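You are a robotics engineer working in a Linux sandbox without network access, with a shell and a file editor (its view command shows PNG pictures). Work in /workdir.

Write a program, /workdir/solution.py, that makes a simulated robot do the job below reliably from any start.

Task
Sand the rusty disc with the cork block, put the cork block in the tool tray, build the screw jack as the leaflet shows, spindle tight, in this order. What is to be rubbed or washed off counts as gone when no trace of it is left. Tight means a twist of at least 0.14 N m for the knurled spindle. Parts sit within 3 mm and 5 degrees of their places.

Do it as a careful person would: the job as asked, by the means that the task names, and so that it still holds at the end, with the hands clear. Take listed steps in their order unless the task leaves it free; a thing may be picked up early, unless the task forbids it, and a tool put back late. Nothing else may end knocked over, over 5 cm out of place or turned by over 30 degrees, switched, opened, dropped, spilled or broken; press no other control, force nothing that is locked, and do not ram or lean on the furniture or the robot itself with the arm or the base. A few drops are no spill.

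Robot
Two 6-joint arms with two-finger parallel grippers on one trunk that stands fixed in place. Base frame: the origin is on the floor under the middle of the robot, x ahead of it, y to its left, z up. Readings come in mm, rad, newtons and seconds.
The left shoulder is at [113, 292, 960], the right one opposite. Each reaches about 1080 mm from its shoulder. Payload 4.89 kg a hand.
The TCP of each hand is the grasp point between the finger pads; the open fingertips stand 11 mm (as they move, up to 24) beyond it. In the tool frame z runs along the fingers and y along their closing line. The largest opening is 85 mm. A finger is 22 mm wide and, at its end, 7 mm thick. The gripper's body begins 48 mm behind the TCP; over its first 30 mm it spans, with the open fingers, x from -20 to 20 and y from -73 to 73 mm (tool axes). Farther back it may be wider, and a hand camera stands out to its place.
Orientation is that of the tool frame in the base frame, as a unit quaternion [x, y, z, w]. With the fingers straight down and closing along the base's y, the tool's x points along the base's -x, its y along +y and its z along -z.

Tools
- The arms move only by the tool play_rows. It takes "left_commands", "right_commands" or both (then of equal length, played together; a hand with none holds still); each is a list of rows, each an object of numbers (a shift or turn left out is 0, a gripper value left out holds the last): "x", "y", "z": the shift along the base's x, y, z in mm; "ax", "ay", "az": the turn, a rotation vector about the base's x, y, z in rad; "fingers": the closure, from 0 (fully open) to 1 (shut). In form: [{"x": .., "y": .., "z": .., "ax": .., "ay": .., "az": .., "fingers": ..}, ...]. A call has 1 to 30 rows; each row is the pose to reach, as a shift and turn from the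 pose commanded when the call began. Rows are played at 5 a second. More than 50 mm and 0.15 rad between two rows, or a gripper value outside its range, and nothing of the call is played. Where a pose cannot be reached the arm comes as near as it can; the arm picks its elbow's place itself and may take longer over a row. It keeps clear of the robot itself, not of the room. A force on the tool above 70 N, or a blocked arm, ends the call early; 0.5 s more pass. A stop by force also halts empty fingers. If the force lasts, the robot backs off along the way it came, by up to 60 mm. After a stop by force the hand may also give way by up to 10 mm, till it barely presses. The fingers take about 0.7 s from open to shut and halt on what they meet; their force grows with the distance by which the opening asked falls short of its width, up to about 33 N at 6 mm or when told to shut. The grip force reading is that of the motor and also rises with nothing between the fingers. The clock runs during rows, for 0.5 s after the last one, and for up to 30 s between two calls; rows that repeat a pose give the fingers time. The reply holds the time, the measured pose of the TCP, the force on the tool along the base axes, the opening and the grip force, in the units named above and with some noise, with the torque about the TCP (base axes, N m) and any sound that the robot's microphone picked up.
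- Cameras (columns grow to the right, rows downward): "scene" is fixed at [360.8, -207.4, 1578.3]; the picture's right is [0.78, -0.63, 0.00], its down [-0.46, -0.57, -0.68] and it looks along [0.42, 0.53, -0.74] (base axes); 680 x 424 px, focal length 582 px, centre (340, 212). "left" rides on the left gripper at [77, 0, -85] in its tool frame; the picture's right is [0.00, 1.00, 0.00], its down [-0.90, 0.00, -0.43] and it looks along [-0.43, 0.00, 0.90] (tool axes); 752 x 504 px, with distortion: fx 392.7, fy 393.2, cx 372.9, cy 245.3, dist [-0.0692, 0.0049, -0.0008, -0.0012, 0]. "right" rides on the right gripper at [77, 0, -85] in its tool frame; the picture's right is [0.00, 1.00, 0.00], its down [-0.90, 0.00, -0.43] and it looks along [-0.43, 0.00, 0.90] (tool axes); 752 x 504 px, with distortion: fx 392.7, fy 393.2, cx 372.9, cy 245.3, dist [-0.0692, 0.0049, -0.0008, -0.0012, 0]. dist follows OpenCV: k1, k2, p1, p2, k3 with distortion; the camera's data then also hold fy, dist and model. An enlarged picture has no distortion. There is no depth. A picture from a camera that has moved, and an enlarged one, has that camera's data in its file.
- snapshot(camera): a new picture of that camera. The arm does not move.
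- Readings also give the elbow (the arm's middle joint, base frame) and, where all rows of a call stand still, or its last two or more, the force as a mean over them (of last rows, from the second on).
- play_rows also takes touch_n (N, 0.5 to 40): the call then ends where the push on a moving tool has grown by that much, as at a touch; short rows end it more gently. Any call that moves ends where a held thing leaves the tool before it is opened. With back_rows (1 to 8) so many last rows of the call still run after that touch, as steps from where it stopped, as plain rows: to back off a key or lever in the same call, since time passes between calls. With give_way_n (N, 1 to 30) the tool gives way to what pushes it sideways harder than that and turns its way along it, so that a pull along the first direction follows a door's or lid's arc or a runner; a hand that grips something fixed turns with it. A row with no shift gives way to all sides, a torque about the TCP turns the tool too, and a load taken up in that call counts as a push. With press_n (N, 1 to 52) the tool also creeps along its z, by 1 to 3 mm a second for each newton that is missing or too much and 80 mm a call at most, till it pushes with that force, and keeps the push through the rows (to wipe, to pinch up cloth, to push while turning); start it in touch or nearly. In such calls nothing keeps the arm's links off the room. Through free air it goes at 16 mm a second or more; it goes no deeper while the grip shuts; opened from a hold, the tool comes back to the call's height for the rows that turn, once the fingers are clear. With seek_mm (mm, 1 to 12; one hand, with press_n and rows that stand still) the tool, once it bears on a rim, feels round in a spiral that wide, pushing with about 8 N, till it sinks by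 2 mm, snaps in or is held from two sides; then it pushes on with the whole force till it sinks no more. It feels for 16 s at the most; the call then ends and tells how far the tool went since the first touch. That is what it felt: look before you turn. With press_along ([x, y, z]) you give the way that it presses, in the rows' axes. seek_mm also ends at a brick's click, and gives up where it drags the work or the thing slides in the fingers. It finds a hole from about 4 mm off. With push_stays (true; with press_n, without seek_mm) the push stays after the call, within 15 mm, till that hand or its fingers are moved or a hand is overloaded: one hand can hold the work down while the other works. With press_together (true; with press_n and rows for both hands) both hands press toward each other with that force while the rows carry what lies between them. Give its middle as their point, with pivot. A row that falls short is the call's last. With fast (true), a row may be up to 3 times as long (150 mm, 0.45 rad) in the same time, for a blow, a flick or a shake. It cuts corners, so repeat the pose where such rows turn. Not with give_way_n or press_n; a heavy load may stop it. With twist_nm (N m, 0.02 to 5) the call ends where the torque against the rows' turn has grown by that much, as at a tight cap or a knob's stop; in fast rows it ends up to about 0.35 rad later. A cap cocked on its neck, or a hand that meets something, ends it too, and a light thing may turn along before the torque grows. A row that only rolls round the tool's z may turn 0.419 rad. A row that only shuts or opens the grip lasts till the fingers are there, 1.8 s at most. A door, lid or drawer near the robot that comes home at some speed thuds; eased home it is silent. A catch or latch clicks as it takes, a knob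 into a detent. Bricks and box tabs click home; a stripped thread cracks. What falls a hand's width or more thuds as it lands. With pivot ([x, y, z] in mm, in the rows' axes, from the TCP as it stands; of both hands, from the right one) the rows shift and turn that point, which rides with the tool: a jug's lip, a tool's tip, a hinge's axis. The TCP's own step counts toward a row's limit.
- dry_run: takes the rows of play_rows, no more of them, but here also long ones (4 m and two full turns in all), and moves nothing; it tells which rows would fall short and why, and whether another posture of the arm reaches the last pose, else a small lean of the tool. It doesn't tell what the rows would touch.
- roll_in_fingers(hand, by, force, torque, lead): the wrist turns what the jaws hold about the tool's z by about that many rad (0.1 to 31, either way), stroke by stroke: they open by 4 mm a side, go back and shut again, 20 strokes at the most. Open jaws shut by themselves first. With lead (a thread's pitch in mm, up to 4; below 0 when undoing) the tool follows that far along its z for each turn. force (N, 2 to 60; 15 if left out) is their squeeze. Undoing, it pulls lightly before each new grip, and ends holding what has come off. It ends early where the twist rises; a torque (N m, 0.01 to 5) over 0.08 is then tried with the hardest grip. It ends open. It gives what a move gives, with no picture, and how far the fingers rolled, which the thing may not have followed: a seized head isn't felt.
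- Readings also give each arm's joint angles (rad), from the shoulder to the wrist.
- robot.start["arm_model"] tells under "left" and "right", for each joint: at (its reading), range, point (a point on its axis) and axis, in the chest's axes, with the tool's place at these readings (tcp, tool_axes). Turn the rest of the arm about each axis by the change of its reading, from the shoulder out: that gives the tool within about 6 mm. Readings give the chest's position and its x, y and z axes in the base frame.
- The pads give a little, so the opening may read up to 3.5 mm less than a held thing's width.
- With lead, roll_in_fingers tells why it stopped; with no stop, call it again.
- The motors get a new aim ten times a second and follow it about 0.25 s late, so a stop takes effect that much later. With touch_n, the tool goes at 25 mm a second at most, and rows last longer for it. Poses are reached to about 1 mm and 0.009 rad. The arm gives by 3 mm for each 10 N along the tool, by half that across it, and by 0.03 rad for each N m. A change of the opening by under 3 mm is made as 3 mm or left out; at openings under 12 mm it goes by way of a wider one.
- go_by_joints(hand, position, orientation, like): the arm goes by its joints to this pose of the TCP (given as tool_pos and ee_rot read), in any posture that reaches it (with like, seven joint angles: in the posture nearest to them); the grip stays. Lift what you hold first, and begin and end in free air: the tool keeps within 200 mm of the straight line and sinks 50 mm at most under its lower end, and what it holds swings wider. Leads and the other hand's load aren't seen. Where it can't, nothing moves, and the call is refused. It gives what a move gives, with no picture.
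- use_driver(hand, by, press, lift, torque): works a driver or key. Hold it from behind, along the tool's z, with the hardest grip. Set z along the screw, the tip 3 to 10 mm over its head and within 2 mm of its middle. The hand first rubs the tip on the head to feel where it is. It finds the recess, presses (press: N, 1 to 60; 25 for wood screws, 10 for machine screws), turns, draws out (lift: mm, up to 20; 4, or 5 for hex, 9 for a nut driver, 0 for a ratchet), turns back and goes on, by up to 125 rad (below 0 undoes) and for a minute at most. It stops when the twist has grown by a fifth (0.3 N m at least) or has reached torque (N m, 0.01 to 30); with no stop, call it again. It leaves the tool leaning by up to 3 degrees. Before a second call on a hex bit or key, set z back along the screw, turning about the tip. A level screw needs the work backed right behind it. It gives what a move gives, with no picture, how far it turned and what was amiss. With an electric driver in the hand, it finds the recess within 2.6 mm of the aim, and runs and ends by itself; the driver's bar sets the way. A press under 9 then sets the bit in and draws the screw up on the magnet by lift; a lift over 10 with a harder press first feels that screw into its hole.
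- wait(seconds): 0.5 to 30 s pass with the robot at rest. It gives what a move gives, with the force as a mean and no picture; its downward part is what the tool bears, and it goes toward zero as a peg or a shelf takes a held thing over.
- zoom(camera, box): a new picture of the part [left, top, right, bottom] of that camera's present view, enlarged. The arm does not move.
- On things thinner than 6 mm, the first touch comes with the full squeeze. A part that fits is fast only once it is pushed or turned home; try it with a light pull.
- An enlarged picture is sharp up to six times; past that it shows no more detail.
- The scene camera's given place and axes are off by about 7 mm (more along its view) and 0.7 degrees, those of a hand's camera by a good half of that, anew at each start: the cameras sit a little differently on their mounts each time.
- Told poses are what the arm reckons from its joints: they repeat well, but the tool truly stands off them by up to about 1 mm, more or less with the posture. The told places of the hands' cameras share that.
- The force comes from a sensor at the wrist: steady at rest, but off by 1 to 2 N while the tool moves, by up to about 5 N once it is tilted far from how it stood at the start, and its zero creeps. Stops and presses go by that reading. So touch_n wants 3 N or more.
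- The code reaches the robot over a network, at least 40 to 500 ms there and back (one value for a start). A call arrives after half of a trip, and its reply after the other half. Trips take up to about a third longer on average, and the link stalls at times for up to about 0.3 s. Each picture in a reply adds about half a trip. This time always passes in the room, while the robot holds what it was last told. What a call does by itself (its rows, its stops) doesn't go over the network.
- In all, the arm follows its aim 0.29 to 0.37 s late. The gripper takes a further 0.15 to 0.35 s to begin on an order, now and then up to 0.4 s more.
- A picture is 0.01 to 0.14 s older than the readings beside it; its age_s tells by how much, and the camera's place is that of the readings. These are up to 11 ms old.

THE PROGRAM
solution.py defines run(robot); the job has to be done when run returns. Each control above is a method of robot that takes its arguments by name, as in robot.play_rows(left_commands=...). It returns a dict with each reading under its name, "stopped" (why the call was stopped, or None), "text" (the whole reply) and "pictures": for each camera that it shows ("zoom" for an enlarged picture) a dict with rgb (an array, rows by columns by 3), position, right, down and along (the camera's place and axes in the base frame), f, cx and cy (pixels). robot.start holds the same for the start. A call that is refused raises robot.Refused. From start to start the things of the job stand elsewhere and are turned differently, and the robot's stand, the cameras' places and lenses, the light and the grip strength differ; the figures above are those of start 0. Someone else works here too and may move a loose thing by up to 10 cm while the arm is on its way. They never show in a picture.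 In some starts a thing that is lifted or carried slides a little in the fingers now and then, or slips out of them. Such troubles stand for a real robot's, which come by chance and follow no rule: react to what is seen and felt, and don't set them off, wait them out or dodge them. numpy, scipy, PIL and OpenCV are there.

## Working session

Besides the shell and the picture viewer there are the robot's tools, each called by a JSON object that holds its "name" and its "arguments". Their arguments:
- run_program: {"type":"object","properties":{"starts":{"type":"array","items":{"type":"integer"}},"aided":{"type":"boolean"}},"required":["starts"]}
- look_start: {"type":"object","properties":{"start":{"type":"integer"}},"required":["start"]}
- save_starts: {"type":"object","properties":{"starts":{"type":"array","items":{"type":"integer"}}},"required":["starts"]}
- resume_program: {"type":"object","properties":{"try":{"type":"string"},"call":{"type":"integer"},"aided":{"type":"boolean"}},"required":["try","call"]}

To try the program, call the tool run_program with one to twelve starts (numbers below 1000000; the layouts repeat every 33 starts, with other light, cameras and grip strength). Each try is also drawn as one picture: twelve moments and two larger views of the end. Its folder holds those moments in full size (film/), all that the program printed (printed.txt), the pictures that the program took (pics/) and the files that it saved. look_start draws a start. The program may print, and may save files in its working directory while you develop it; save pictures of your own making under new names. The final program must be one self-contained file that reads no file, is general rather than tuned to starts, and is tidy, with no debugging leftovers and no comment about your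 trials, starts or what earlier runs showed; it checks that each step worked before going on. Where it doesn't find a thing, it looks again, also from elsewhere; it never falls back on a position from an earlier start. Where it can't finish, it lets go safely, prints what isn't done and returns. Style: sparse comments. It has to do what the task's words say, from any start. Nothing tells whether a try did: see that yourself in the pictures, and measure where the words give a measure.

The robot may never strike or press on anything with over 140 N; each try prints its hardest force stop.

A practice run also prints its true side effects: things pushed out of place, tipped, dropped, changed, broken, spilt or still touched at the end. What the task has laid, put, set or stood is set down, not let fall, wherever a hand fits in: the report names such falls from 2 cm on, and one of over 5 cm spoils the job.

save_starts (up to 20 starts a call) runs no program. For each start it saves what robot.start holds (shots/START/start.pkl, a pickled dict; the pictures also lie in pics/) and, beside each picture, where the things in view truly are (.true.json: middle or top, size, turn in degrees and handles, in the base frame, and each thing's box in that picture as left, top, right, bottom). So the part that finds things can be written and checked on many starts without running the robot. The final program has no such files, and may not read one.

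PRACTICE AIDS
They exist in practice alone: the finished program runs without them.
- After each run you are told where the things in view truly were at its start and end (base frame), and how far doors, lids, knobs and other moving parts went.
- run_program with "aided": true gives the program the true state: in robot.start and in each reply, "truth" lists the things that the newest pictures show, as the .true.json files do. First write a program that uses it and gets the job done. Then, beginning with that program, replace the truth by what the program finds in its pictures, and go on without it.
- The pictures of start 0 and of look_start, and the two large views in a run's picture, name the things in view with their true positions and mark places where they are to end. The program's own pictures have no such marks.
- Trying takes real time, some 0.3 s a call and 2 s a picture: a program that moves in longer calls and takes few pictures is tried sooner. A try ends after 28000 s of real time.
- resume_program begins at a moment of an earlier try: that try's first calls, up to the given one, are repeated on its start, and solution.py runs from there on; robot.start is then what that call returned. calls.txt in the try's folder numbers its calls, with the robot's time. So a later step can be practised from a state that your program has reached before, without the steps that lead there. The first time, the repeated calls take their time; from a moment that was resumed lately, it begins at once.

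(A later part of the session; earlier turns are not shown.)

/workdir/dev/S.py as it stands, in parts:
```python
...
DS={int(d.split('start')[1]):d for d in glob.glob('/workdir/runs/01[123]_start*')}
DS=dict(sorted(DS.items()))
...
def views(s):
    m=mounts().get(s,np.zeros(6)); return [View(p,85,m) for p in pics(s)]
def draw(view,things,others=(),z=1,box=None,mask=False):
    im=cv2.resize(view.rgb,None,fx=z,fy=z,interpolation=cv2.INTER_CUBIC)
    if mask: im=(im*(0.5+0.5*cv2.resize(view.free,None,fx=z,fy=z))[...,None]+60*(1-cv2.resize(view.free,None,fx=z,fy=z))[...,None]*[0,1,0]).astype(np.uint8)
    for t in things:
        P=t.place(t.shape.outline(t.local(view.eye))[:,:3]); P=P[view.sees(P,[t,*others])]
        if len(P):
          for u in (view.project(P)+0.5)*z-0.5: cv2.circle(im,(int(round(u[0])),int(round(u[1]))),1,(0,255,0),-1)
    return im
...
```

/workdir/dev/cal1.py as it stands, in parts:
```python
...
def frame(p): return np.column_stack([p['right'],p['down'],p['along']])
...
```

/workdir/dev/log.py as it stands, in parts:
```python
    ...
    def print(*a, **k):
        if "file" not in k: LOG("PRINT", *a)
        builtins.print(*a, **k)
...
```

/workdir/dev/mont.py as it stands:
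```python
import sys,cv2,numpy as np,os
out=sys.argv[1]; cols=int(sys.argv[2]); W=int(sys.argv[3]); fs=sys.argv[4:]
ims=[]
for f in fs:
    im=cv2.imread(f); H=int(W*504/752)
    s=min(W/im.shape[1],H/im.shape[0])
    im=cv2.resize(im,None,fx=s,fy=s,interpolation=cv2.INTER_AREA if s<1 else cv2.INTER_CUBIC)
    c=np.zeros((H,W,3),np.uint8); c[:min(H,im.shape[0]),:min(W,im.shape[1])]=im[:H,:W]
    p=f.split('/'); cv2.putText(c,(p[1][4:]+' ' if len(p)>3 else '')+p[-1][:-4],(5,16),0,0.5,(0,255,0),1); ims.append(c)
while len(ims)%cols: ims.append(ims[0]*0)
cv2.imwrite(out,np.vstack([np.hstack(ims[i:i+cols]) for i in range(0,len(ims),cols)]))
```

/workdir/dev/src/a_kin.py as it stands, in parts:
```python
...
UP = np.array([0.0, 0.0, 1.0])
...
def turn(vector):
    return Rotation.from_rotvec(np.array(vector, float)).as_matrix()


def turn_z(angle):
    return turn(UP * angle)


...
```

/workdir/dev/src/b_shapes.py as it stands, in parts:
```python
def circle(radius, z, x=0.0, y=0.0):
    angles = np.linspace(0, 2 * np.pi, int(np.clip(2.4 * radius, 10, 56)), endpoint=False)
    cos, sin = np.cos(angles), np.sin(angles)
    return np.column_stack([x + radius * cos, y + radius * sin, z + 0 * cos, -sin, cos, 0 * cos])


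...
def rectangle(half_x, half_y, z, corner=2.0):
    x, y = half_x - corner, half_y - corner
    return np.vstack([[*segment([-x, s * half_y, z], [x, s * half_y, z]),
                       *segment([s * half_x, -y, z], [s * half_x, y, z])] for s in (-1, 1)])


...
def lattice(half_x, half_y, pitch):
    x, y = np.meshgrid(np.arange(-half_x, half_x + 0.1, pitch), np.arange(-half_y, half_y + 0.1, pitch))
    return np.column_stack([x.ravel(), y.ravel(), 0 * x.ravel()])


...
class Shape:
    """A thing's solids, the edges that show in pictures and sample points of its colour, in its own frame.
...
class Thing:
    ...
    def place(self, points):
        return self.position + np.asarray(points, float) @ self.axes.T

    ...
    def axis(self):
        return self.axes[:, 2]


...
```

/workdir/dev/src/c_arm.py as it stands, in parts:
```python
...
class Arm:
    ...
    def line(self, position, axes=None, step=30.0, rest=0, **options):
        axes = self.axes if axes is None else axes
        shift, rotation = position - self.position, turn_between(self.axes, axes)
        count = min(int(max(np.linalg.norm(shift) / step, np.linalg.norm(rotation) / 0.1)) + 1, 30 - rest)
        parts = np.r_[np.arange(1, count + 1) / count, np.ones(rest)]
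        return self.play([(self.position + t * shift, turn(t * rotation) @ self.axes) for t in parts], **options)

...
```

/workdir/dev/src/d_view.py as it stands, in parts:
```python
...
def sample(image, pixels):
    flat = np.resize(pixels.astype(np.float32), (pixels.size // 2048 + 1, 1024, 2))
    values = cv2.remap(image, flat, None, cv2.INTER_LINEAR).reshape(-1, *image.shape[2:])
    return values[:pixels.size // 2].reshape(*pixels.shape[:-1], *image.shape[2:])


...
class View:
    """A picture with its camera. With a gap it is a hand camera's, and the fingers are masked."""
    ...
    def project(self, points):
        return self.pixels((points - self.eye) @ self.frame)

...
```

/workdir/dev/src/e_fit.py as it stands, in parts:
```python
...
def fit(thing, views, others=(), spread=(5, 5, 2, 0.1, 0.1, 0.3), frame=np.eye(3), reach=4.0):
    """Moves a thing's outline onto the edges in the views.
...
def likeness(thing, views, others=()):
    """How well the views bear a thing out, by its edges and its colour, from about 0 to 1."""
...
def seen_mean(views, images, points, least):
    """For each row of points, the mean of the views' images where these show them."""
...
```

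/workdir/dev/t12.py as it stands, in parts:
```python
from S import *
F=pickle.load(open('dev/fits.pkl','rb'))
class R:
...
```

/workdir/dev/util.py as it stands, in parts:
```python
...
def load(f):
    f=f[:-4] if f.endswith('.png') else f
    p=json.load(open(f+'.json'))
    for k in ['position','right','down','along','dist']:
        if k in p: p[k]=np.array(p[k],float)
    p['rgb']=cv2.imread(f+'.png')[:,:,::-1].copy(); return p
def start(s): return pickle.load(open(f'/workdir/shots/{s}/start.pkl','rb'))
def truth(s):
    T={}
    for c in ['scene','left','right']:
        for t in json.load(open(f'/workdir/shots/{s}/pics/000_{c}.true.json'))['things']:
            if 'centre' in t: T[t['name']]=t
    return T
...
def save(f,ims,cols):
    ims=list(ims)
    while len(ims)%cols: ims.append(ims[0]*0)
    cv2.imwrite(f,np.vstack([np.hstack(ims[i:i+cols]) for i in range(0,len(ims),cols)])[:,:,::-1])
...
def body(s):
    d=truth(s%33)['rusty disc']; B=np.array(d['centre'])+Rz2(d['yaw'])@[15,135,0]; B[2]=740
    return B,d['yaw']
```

```bash
cd /workdir && cat > dev/t13.py <<'EOF'
from S import *
for s in range(33):
    try: T=truth(s); B,y=util.body(s)
    except Exception as e: print(s,'-'); continue
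    W=turn_z(np.radians(y)); base=np.array([60,420*np.sign(B[1]),0])
    print(s,B[:2],y,*[f"{k[:12]} {(W.T@(np.array(T[k]['centre'])-B))[:2].round(0)} {(T[k].get('yaw',0)-y)%180:.0f}" + (f" d{np.linalg.norm((T[k]['centre']-base)[:2]):.0f}" if k=='tool tray' else '') for k in T if k in('tool tray',) or 'cabinet' in k or 'leaflet' in k])
EOF
python3 dev/t13.py; python3 dev/mont.py dev/m.png 2 752 shots/8/pics/000_scene.png shots/13/pics/000_scene.png $(ls runs/011_start8/pics/*right.png | sed -n 2p) $(ls runs/012_start13/pics/*left.png | sed -n 2p)
```

```text
0 [870. 260.] 0.0 top tool cab [ -51. -710.] 0 tool tray [ -11. -237.] 87 d892 second tool  [ -51. -710.] 0
1 [820. 310.] 0.0 tool tray [ -70. -240.] 84 d774 top tool cab [ -51. -710.] 0
2 [820. 310.] 0.0 tool tray [-133. -156.] 4 d681
3 [820. 310.] 0.0 tool tray [ -57. -235.] 87 d783 top tool cab [ -51. -710.] 0
4 [920. 310.] 0.0 tool tray [-126. -251.] 92 d818
5 [870. 410.] 0.0 tool tray [ -76. -243.] 96 d776 top tool cab [ -51. -710.] 0
6 [820. 310.] 0.0 tool tray [ -70. -253.] 78 d780 top tool cab [ -51. -710.] 0
7 [820. 310.] 0.0 tool tray [-117. -203.] 3 d715
8 [ 870.07 -289.15] -45.0 tool tray [-127. -238.] 96 d555 bottom left  [ 165. -581.] 45 top tool cab [ -50. -711.] 45
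9 [870. 310.] 0.0 tool tray [-132. -159.] 91 d729
10 [870. 310.] 0.0 tool tray [ -48. -251.] 81 d843
11 [870. 260.] 0.0
12 [820. 310.] 0.0 tool tray [ -74. -230.] 90 d766 top tool cab [ -51. -710.] 0
13 [869. 259.] 0.0
14 [820. 260.] 0.0 tool tray [ -60. -247.] 106 d810 top tool cab [ -51. -710.] 0
15 [870. 410.] 0.0 tool tray [ -45. -262.] 87 d812 top tool cab [ -51. -710.] 0
16 [820. 310.] 0.0 tool tray [-143. -215.] 179 d697 top tool cab [ -51. -710.] 0
17 [ 764.07 -466.15] -45.0 tool tray [-111. -209.] 1 d492
18 [820. 260.] 0.0 tool tray [-121. -215.] 93 d741 top tool cab [ -51. -710.] 0 bottom left  [ 165. -581.] 0
19 [870. 360.] 0.0 tool tray [-107. -255.] 82 d770
20 [920. 360.] 0.0 tool tray [ -68. -247.] 95 d849
21 [870. 260.] 0.0
22 [820. 410.] 0.0 tool tray [-117. -258.] 98 d697
23 [820. 360.] 0.0 tool tray [ -77. -242.] 73 d747 top tool cab [ -51. -710.] 0
24 [870. 260.] 0.0
25 [870. 260.] 0.0 tool tray [ -87. -251.] 77 d832
26 [820. 260.] 0.0 tool tray [ -93. -236.] 81 d776 top tool cab [ -51. -710.] 0
27 [820. 360.] 0.0 tool tray [-107. -245.] 81 d721 top tool cab [ -51. -710.] 0
28 [820. 310.] 0.0 tool tray [ -60. -256.] 94 d790
29 [820. 310.] 0.0 tool tray [ -30. -238.] 97 d809
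30 [820. 310.] 0.0 tool tray [ -13. -230.] 87 d821 top tool cab [ -51. -710.] 0
31 [820. 310.] 0.0 tool tray [ -41. -234.] 79 d797 top tool cab [ -51. -710.] 0
32 [870. 260.] 0.0
```

View /workdir/dev/m.png

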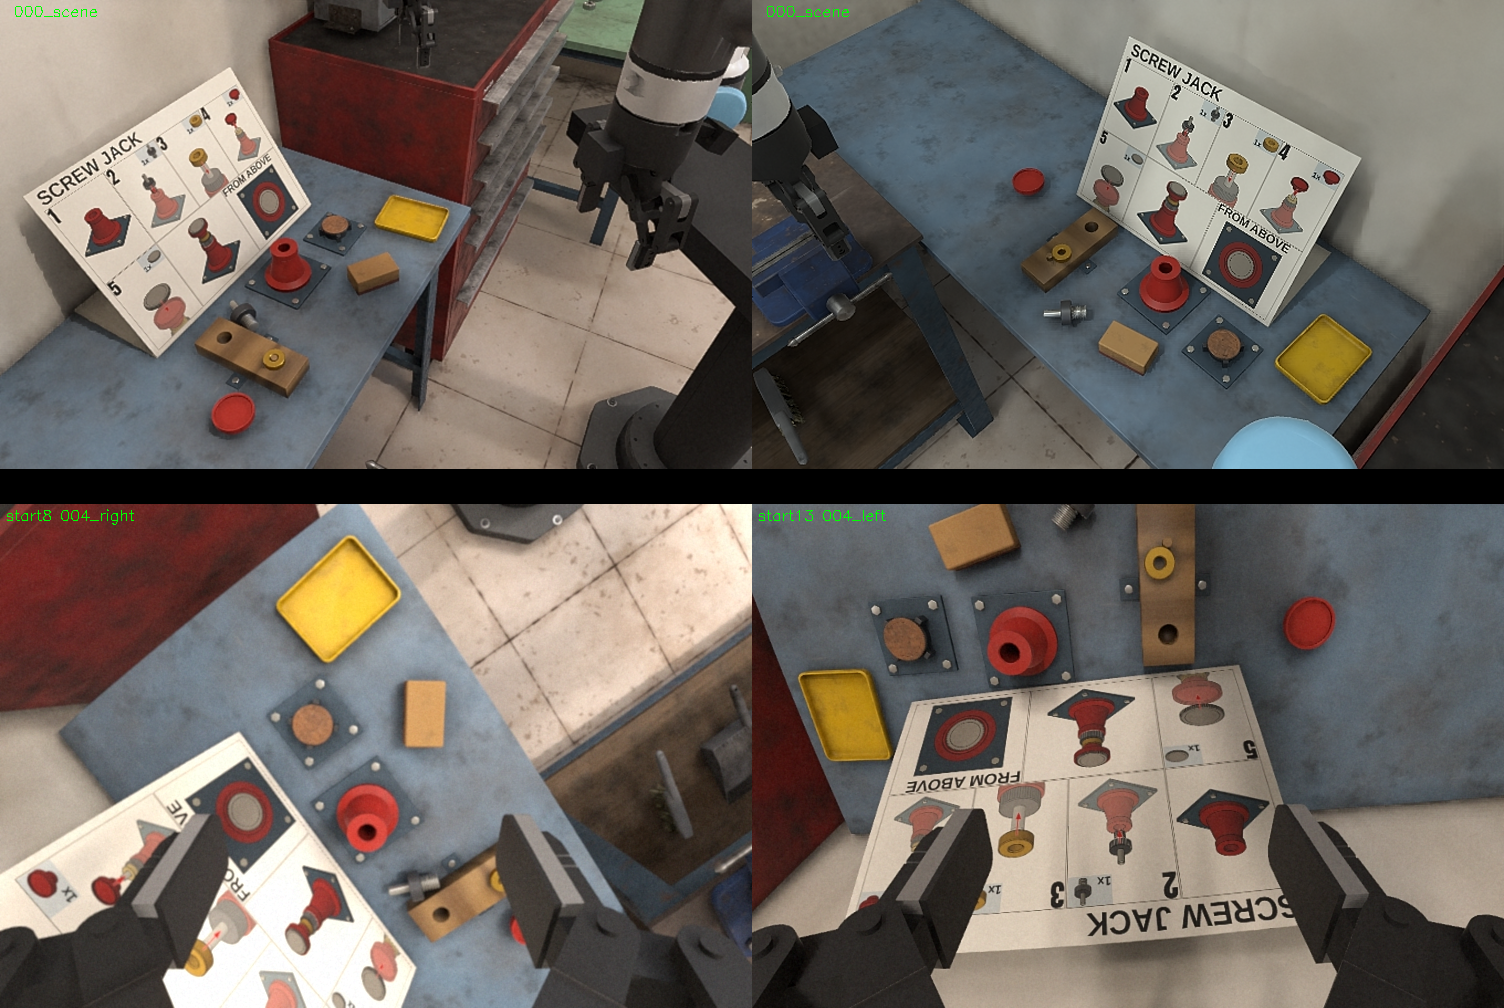

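```bash
cd /workdir && cat > dev/t14.py <<'EOF'
from S import *
F=pickle.load(open('dev/fits.pkl','rb')); ims=[]
for s in DS:
    V=views(s); b=Thing('body',*F[s]['body']); B,y=util.body(s); W=turn_z(np.radians(y))
    gx,gy=np.meshgrid(np.arange(200,-20,-2.),np.arange(400,-400,-2.),indexing='ij')
    P=b.position+np.dstack([gx,gy,0*gx])@W.T; v=V[0]
    im=sample(v.rgb,v.project(P)).copy()
    for yy in (-200,0,200): cv2.line(im,(200-yy//2,100),(200-yy//2,110),(0,255,0),1)
    for xx in (50,100): cv2.line(im,(0,100-xx//2),(400,100-xx//2),(0,255,0),1)
    cv2.putText(im,str(s),(5,15),0,.5,(255,255,0),1); ims.append(im)
save('dev/m.png',ims,4)
EOF
python3 dev/t14.py; grep -l leaflet shots/*/pics/*.true.json | head -3; python3 - <<'EOF'
import json,glob
for f in sorted(glob.glob('/workdir/shots/*/pics/*.true.json'))[:400]:
    for t in json.load(open(f))['things']:
        if 'leaflet' in t['name'] or ('cabinet' in t['name'] and '/8/' in f): print(f[15:30],t)
EOF
```

```text
8/pics/000_left {'name': 'bottom left small parts cabinet drawer', 'centre': [576.0, -817.0, 1008.0], 'handles': [[517.0, -758.0, 1026.0]], 'moves': 'slides', 'axis': [-0.71, 0.71, 0.0], 'now': 0.0, 'shut_open': [0.0, 125.0]}
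8/pics/000_left {'name': 'top tool cabinet drawer', 'centre': [332.0, -756.0, 872.0], 'handles': [[217.0, -641.0, 912.0]], 'moves': 'slides', 'axis': [-0.71, 0.71, 0.0], 'now': 0.0, 'shut_open': [0.0, 375.0]}
8/pics/000_righ {'name': 'bottom left small parts cabinet drawer', 'centre': [576.0, -817.0, 1008.0], 'handles': [[517.0, -758.0, 1026.0]], 'moves': 'slides', 'axis': [-0.71, 0.71, 0.0], 'now': 0.0, 'shut_open': [0.0, 125.0]}
8/pics/000_righ {'name': 'top tool cabinet drawer', 'centre': [332.0, -756.0, 872.0], 'handles': [[217.0, -641.0, 912.0]], 'moves': 'slides', 'axis': [-0.71, 0.71, 0.0], 'now': 0.0, 'shut_open': [0.0, 375.0]}
8/pics/000_scen {'name': 'bottom left small parts cabinet drawer', 'centre': [576.0, -817.0, 1008.0], 'handles': [[517.0, -758.0, 1026.0]], 'moves': 'slides', 'axis': [-0.71, 0.71, 0.0], 'now': 0.0, 'shut_open': [0.0, 125.0], 'box': [344, 0, 357, 23]}
8/pics/000_scen {'name': 'top tool cabinet drawer', 'centre': [332.0, -756.0, 872.0], 'handles': [[217.0, -641.0, 912.0]], 'moves': 'slides', 'axis': [-0.71, 0.71, 0.0], 'now': 0.0, 'shut_open': [0.0, 375.0], 'box': [427, 0, 520, 130]}
```

View /workdir/dev/m.png

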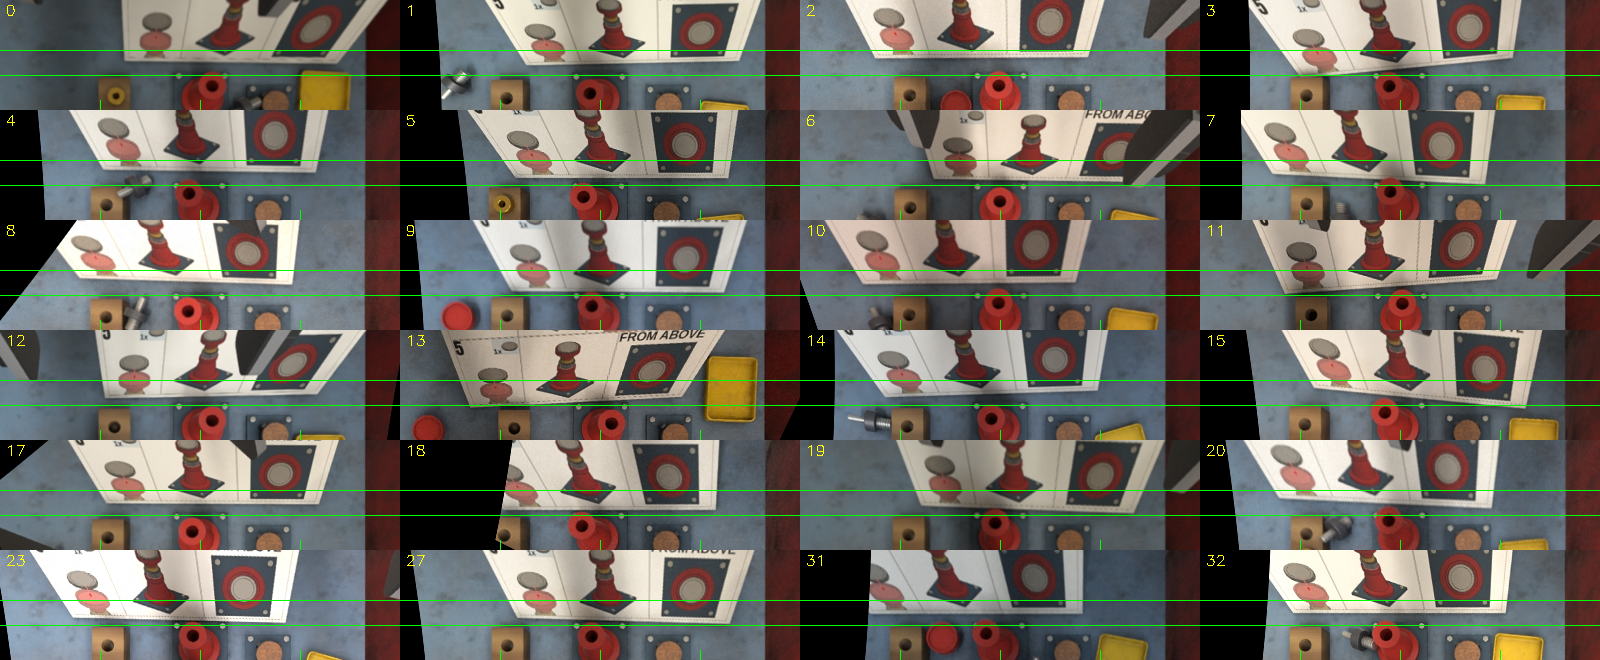

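```bash
cd /workdir && cat > dev/t15.py <<'EOF'
from S import *
ims=[]
def box(v,B,W,x0,x1,y0,y1,z0,z1,im,c=(0,255,0)):
    for a,b in combinations(list(product((x0,x1),(y0,y1),(z0,z1))),2):
        if sum(np.array(a)!=b)==1:
            P=B+np.linspace(a,b,80)@W.T; P=P[(P-v.eye)@v.frame[:,2]>50]
            for u in v.project(P): cv2.circle(im,(int(u[0]),int(u[1])),0,c,-1)
for s,c in ((8,'scene'),(17,'scene'),(0,'scene'),(1,'right'),(0,'right'),(17,'right')):
    v=View(start(s)['pictures'][c]); B,y=util.body(s); W=turn_z(np.radians(y)); im=v.rgb.copy()
    box(v,B,W,*eval(sys.argv[1]),im); box(v,B,W,*eval(sys.argv[2]),im,(0,255,255))
    ims.append(np.pad(im,((0,504-im.shape[0]),(0,752-im.shape[1]),(0,0))))
save('dev/m.png',ims,2)
EOF
python3 dev/t15.py "-240,300,-1040,-370,-740,230" "-80,300,-1040,-450,230,700"
```

```text
(no output)
```

View /workdir/dev/m.png

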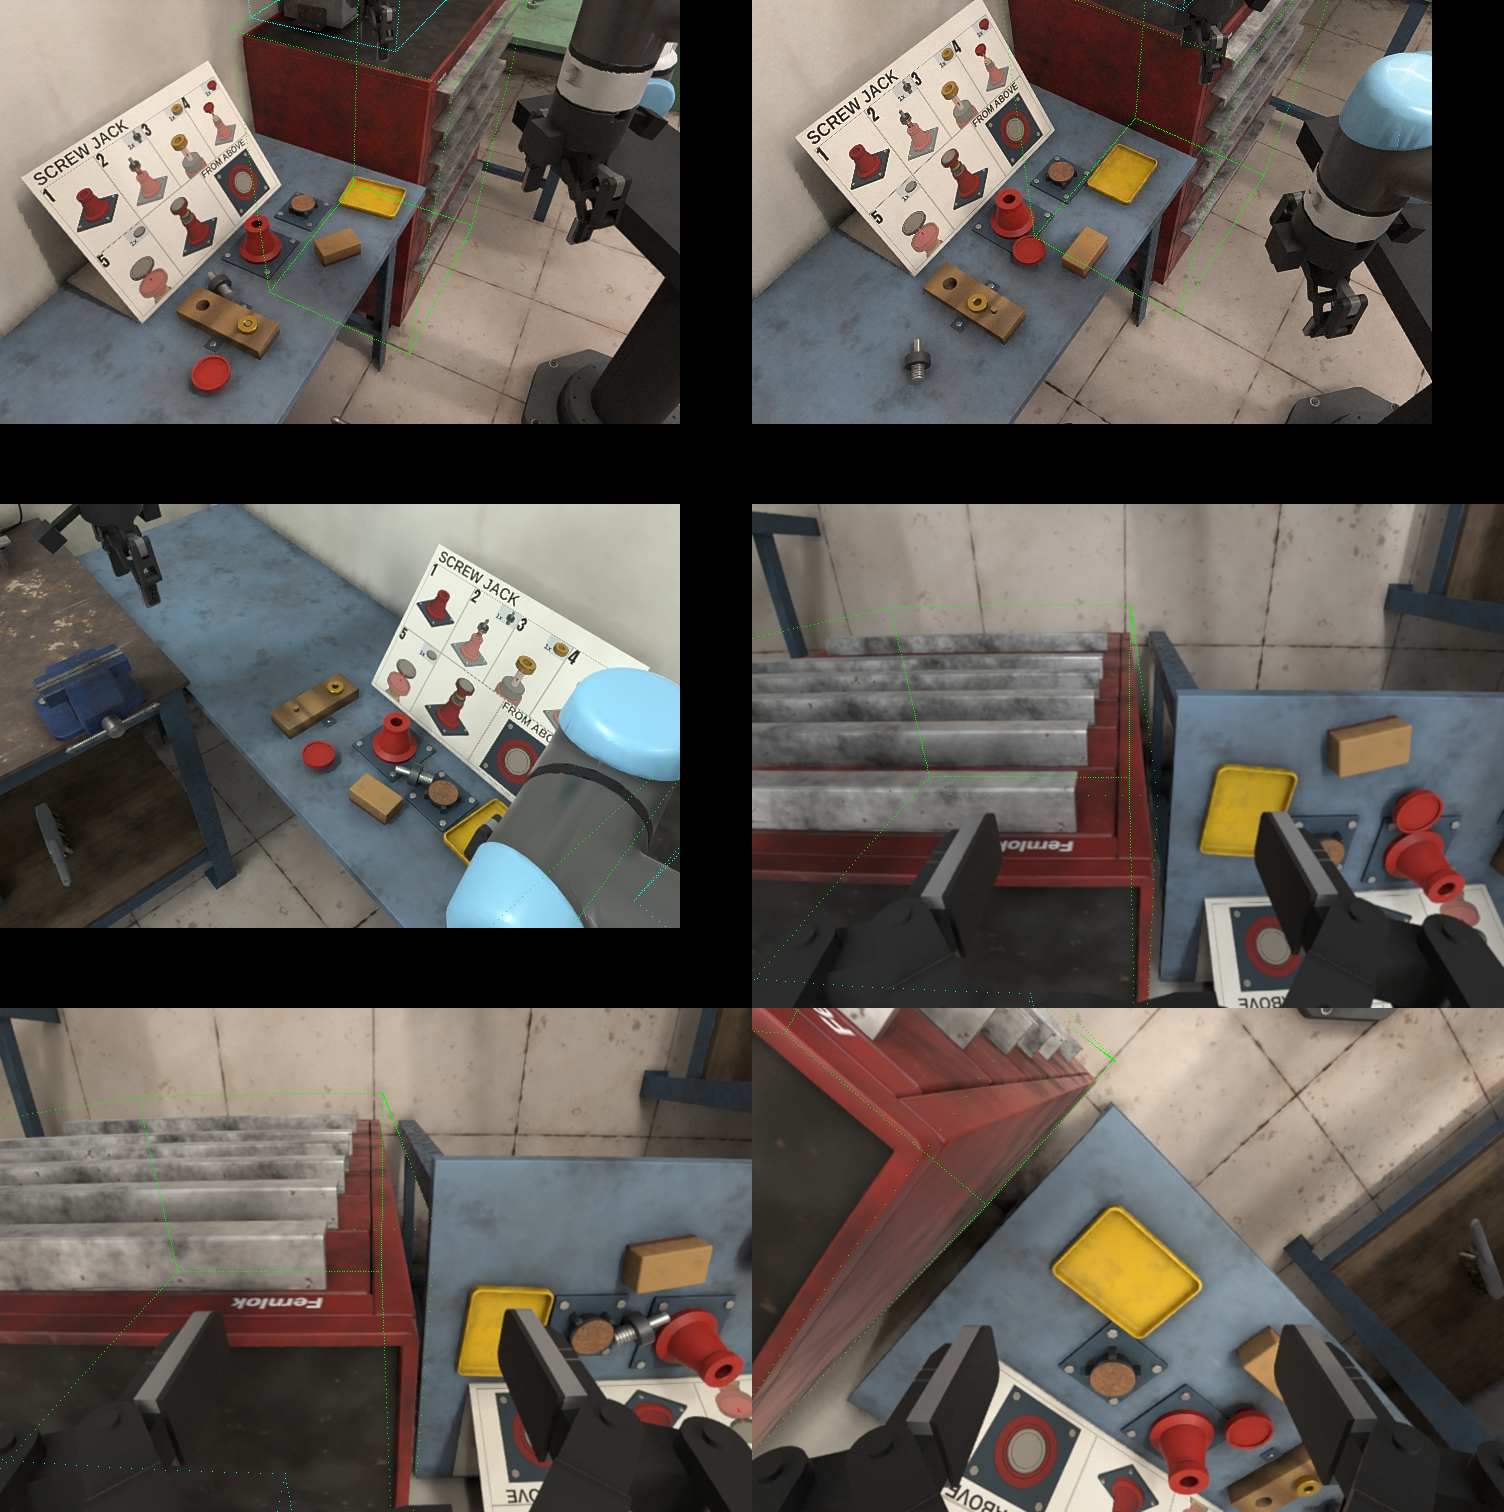

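```bash
cd /workdir && cat > dev/t16.py <<'EOF'
from S import *
F=pickle.load(open('dev/fits.pkl','rb')); ims=[]
HW,L,T=float(sys.argv[1]),float(sys.argv[2]),float(sys.argv[3])
SH=Shape(boxes=[(0,0,-200,0,L/2,HW)],edges=[rectangle(L/2,HW,0)[::3]])
AX=turn([0,-np.pi/2+T,0])
for s in [0,3,8,13,15,17,2,23]:
    V=[views(s)[0]]+views(s)[1:4]; b=Thing('body',*F[s]['body']); B,y=util.body(s); W=turn_z(np.radians(y))
    best=(-9,)
    places=b.position+(lattice(40,100,4)+[70,0,0])@W.T
    for a in np.arange(-.12,.13,.02):
        ax=W@turn_z(a)@AX; c=places+ax[:,0]*L/2
        o=rectangle(L/2,HW,0)[::4]; o=o[o[:,0]<-40]; n=np.cross(UP,o[:,3:]); n*=np.sign((n*o[:,:3]).sum(1))[:,None]
        sc=seen_mean(V,[v.tone[...,0] for v in V],c[:,None]+(o[:,:3]-4*n)@ax.T,1)-seen_mean(V,[v.tone[...,0] for v in V],c[:,None]+(o[:,:3]+4*n)@ax.T,1)
        if sc.max()>best[0]: best=(sc.max(),c[sc.argmax()],ax,a)
    t=Thing('leaflet',best[1],best[2],SH); t2=fit(t,V+[View(start(s)['pictures']['scene'])][:0],(),(5,5,5,.03,.03,.03),reach=6)
    print(s,best[0],best[3],W.T@(t2.place([-L/2,0,0])-b.position),W.T@(t2.position-b.position),np.arcsin(t2.axis[2]),likeness(t2,V))
    ims.append(cv2.resize(draw(V[0],[t2]),None,fx=.6,fy=.6))
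save('dev/m.png',ims,3)
EOF
python3 dev/t16.py 214 312 0.55
```

```text
0 0.7196617 2.7755575615628914e-17 [ 75.3  -60.97   1.67] [154.68 -62.78 135.95] 0.5338715734142183 0.9642119777807717
3 0.74427557 0.10000000000000003 [ 65.58 -12.45  -2.68] [145.81  -5.19 130.91] 0.5426490742909246 0.9317551509631956
8 0.70986223 -0.019999999999999976 [77.9  29.95  2.31] [156.11  28.26 137.28] 0.5252111193169176 0.9061015229577194
13 0.80283785 0.06000000000000005 [56.8  47.64  1.49] [137.39  50.06 135.04] 0.5428909189471087 0.8567408386544123
15 0.8353429 -0.09999999999999999 [ 64.47 -38.21  -0.93] [143.79 -45.41 133.21] 0.5358049410992775 0.9846533610928501
17 0.7699666 2.7755575615628914e-17 [ 74.07 -22.99   0.28] [153.13 -21.88 134.76] 0.531223092493903 0.9498425478470798
2 0.7651963 2.7755575615628914e-17 [84.41 39.22  1.57] [166.53  41.34 134.19] 0.5541731548999758 0.8997782520451733
23 0.73677826 -0.019999999999999976 [60.39 43.04 -0.45] [139.43  42.14 134.05] 0.5311797011453318 0.9034737483344387
```

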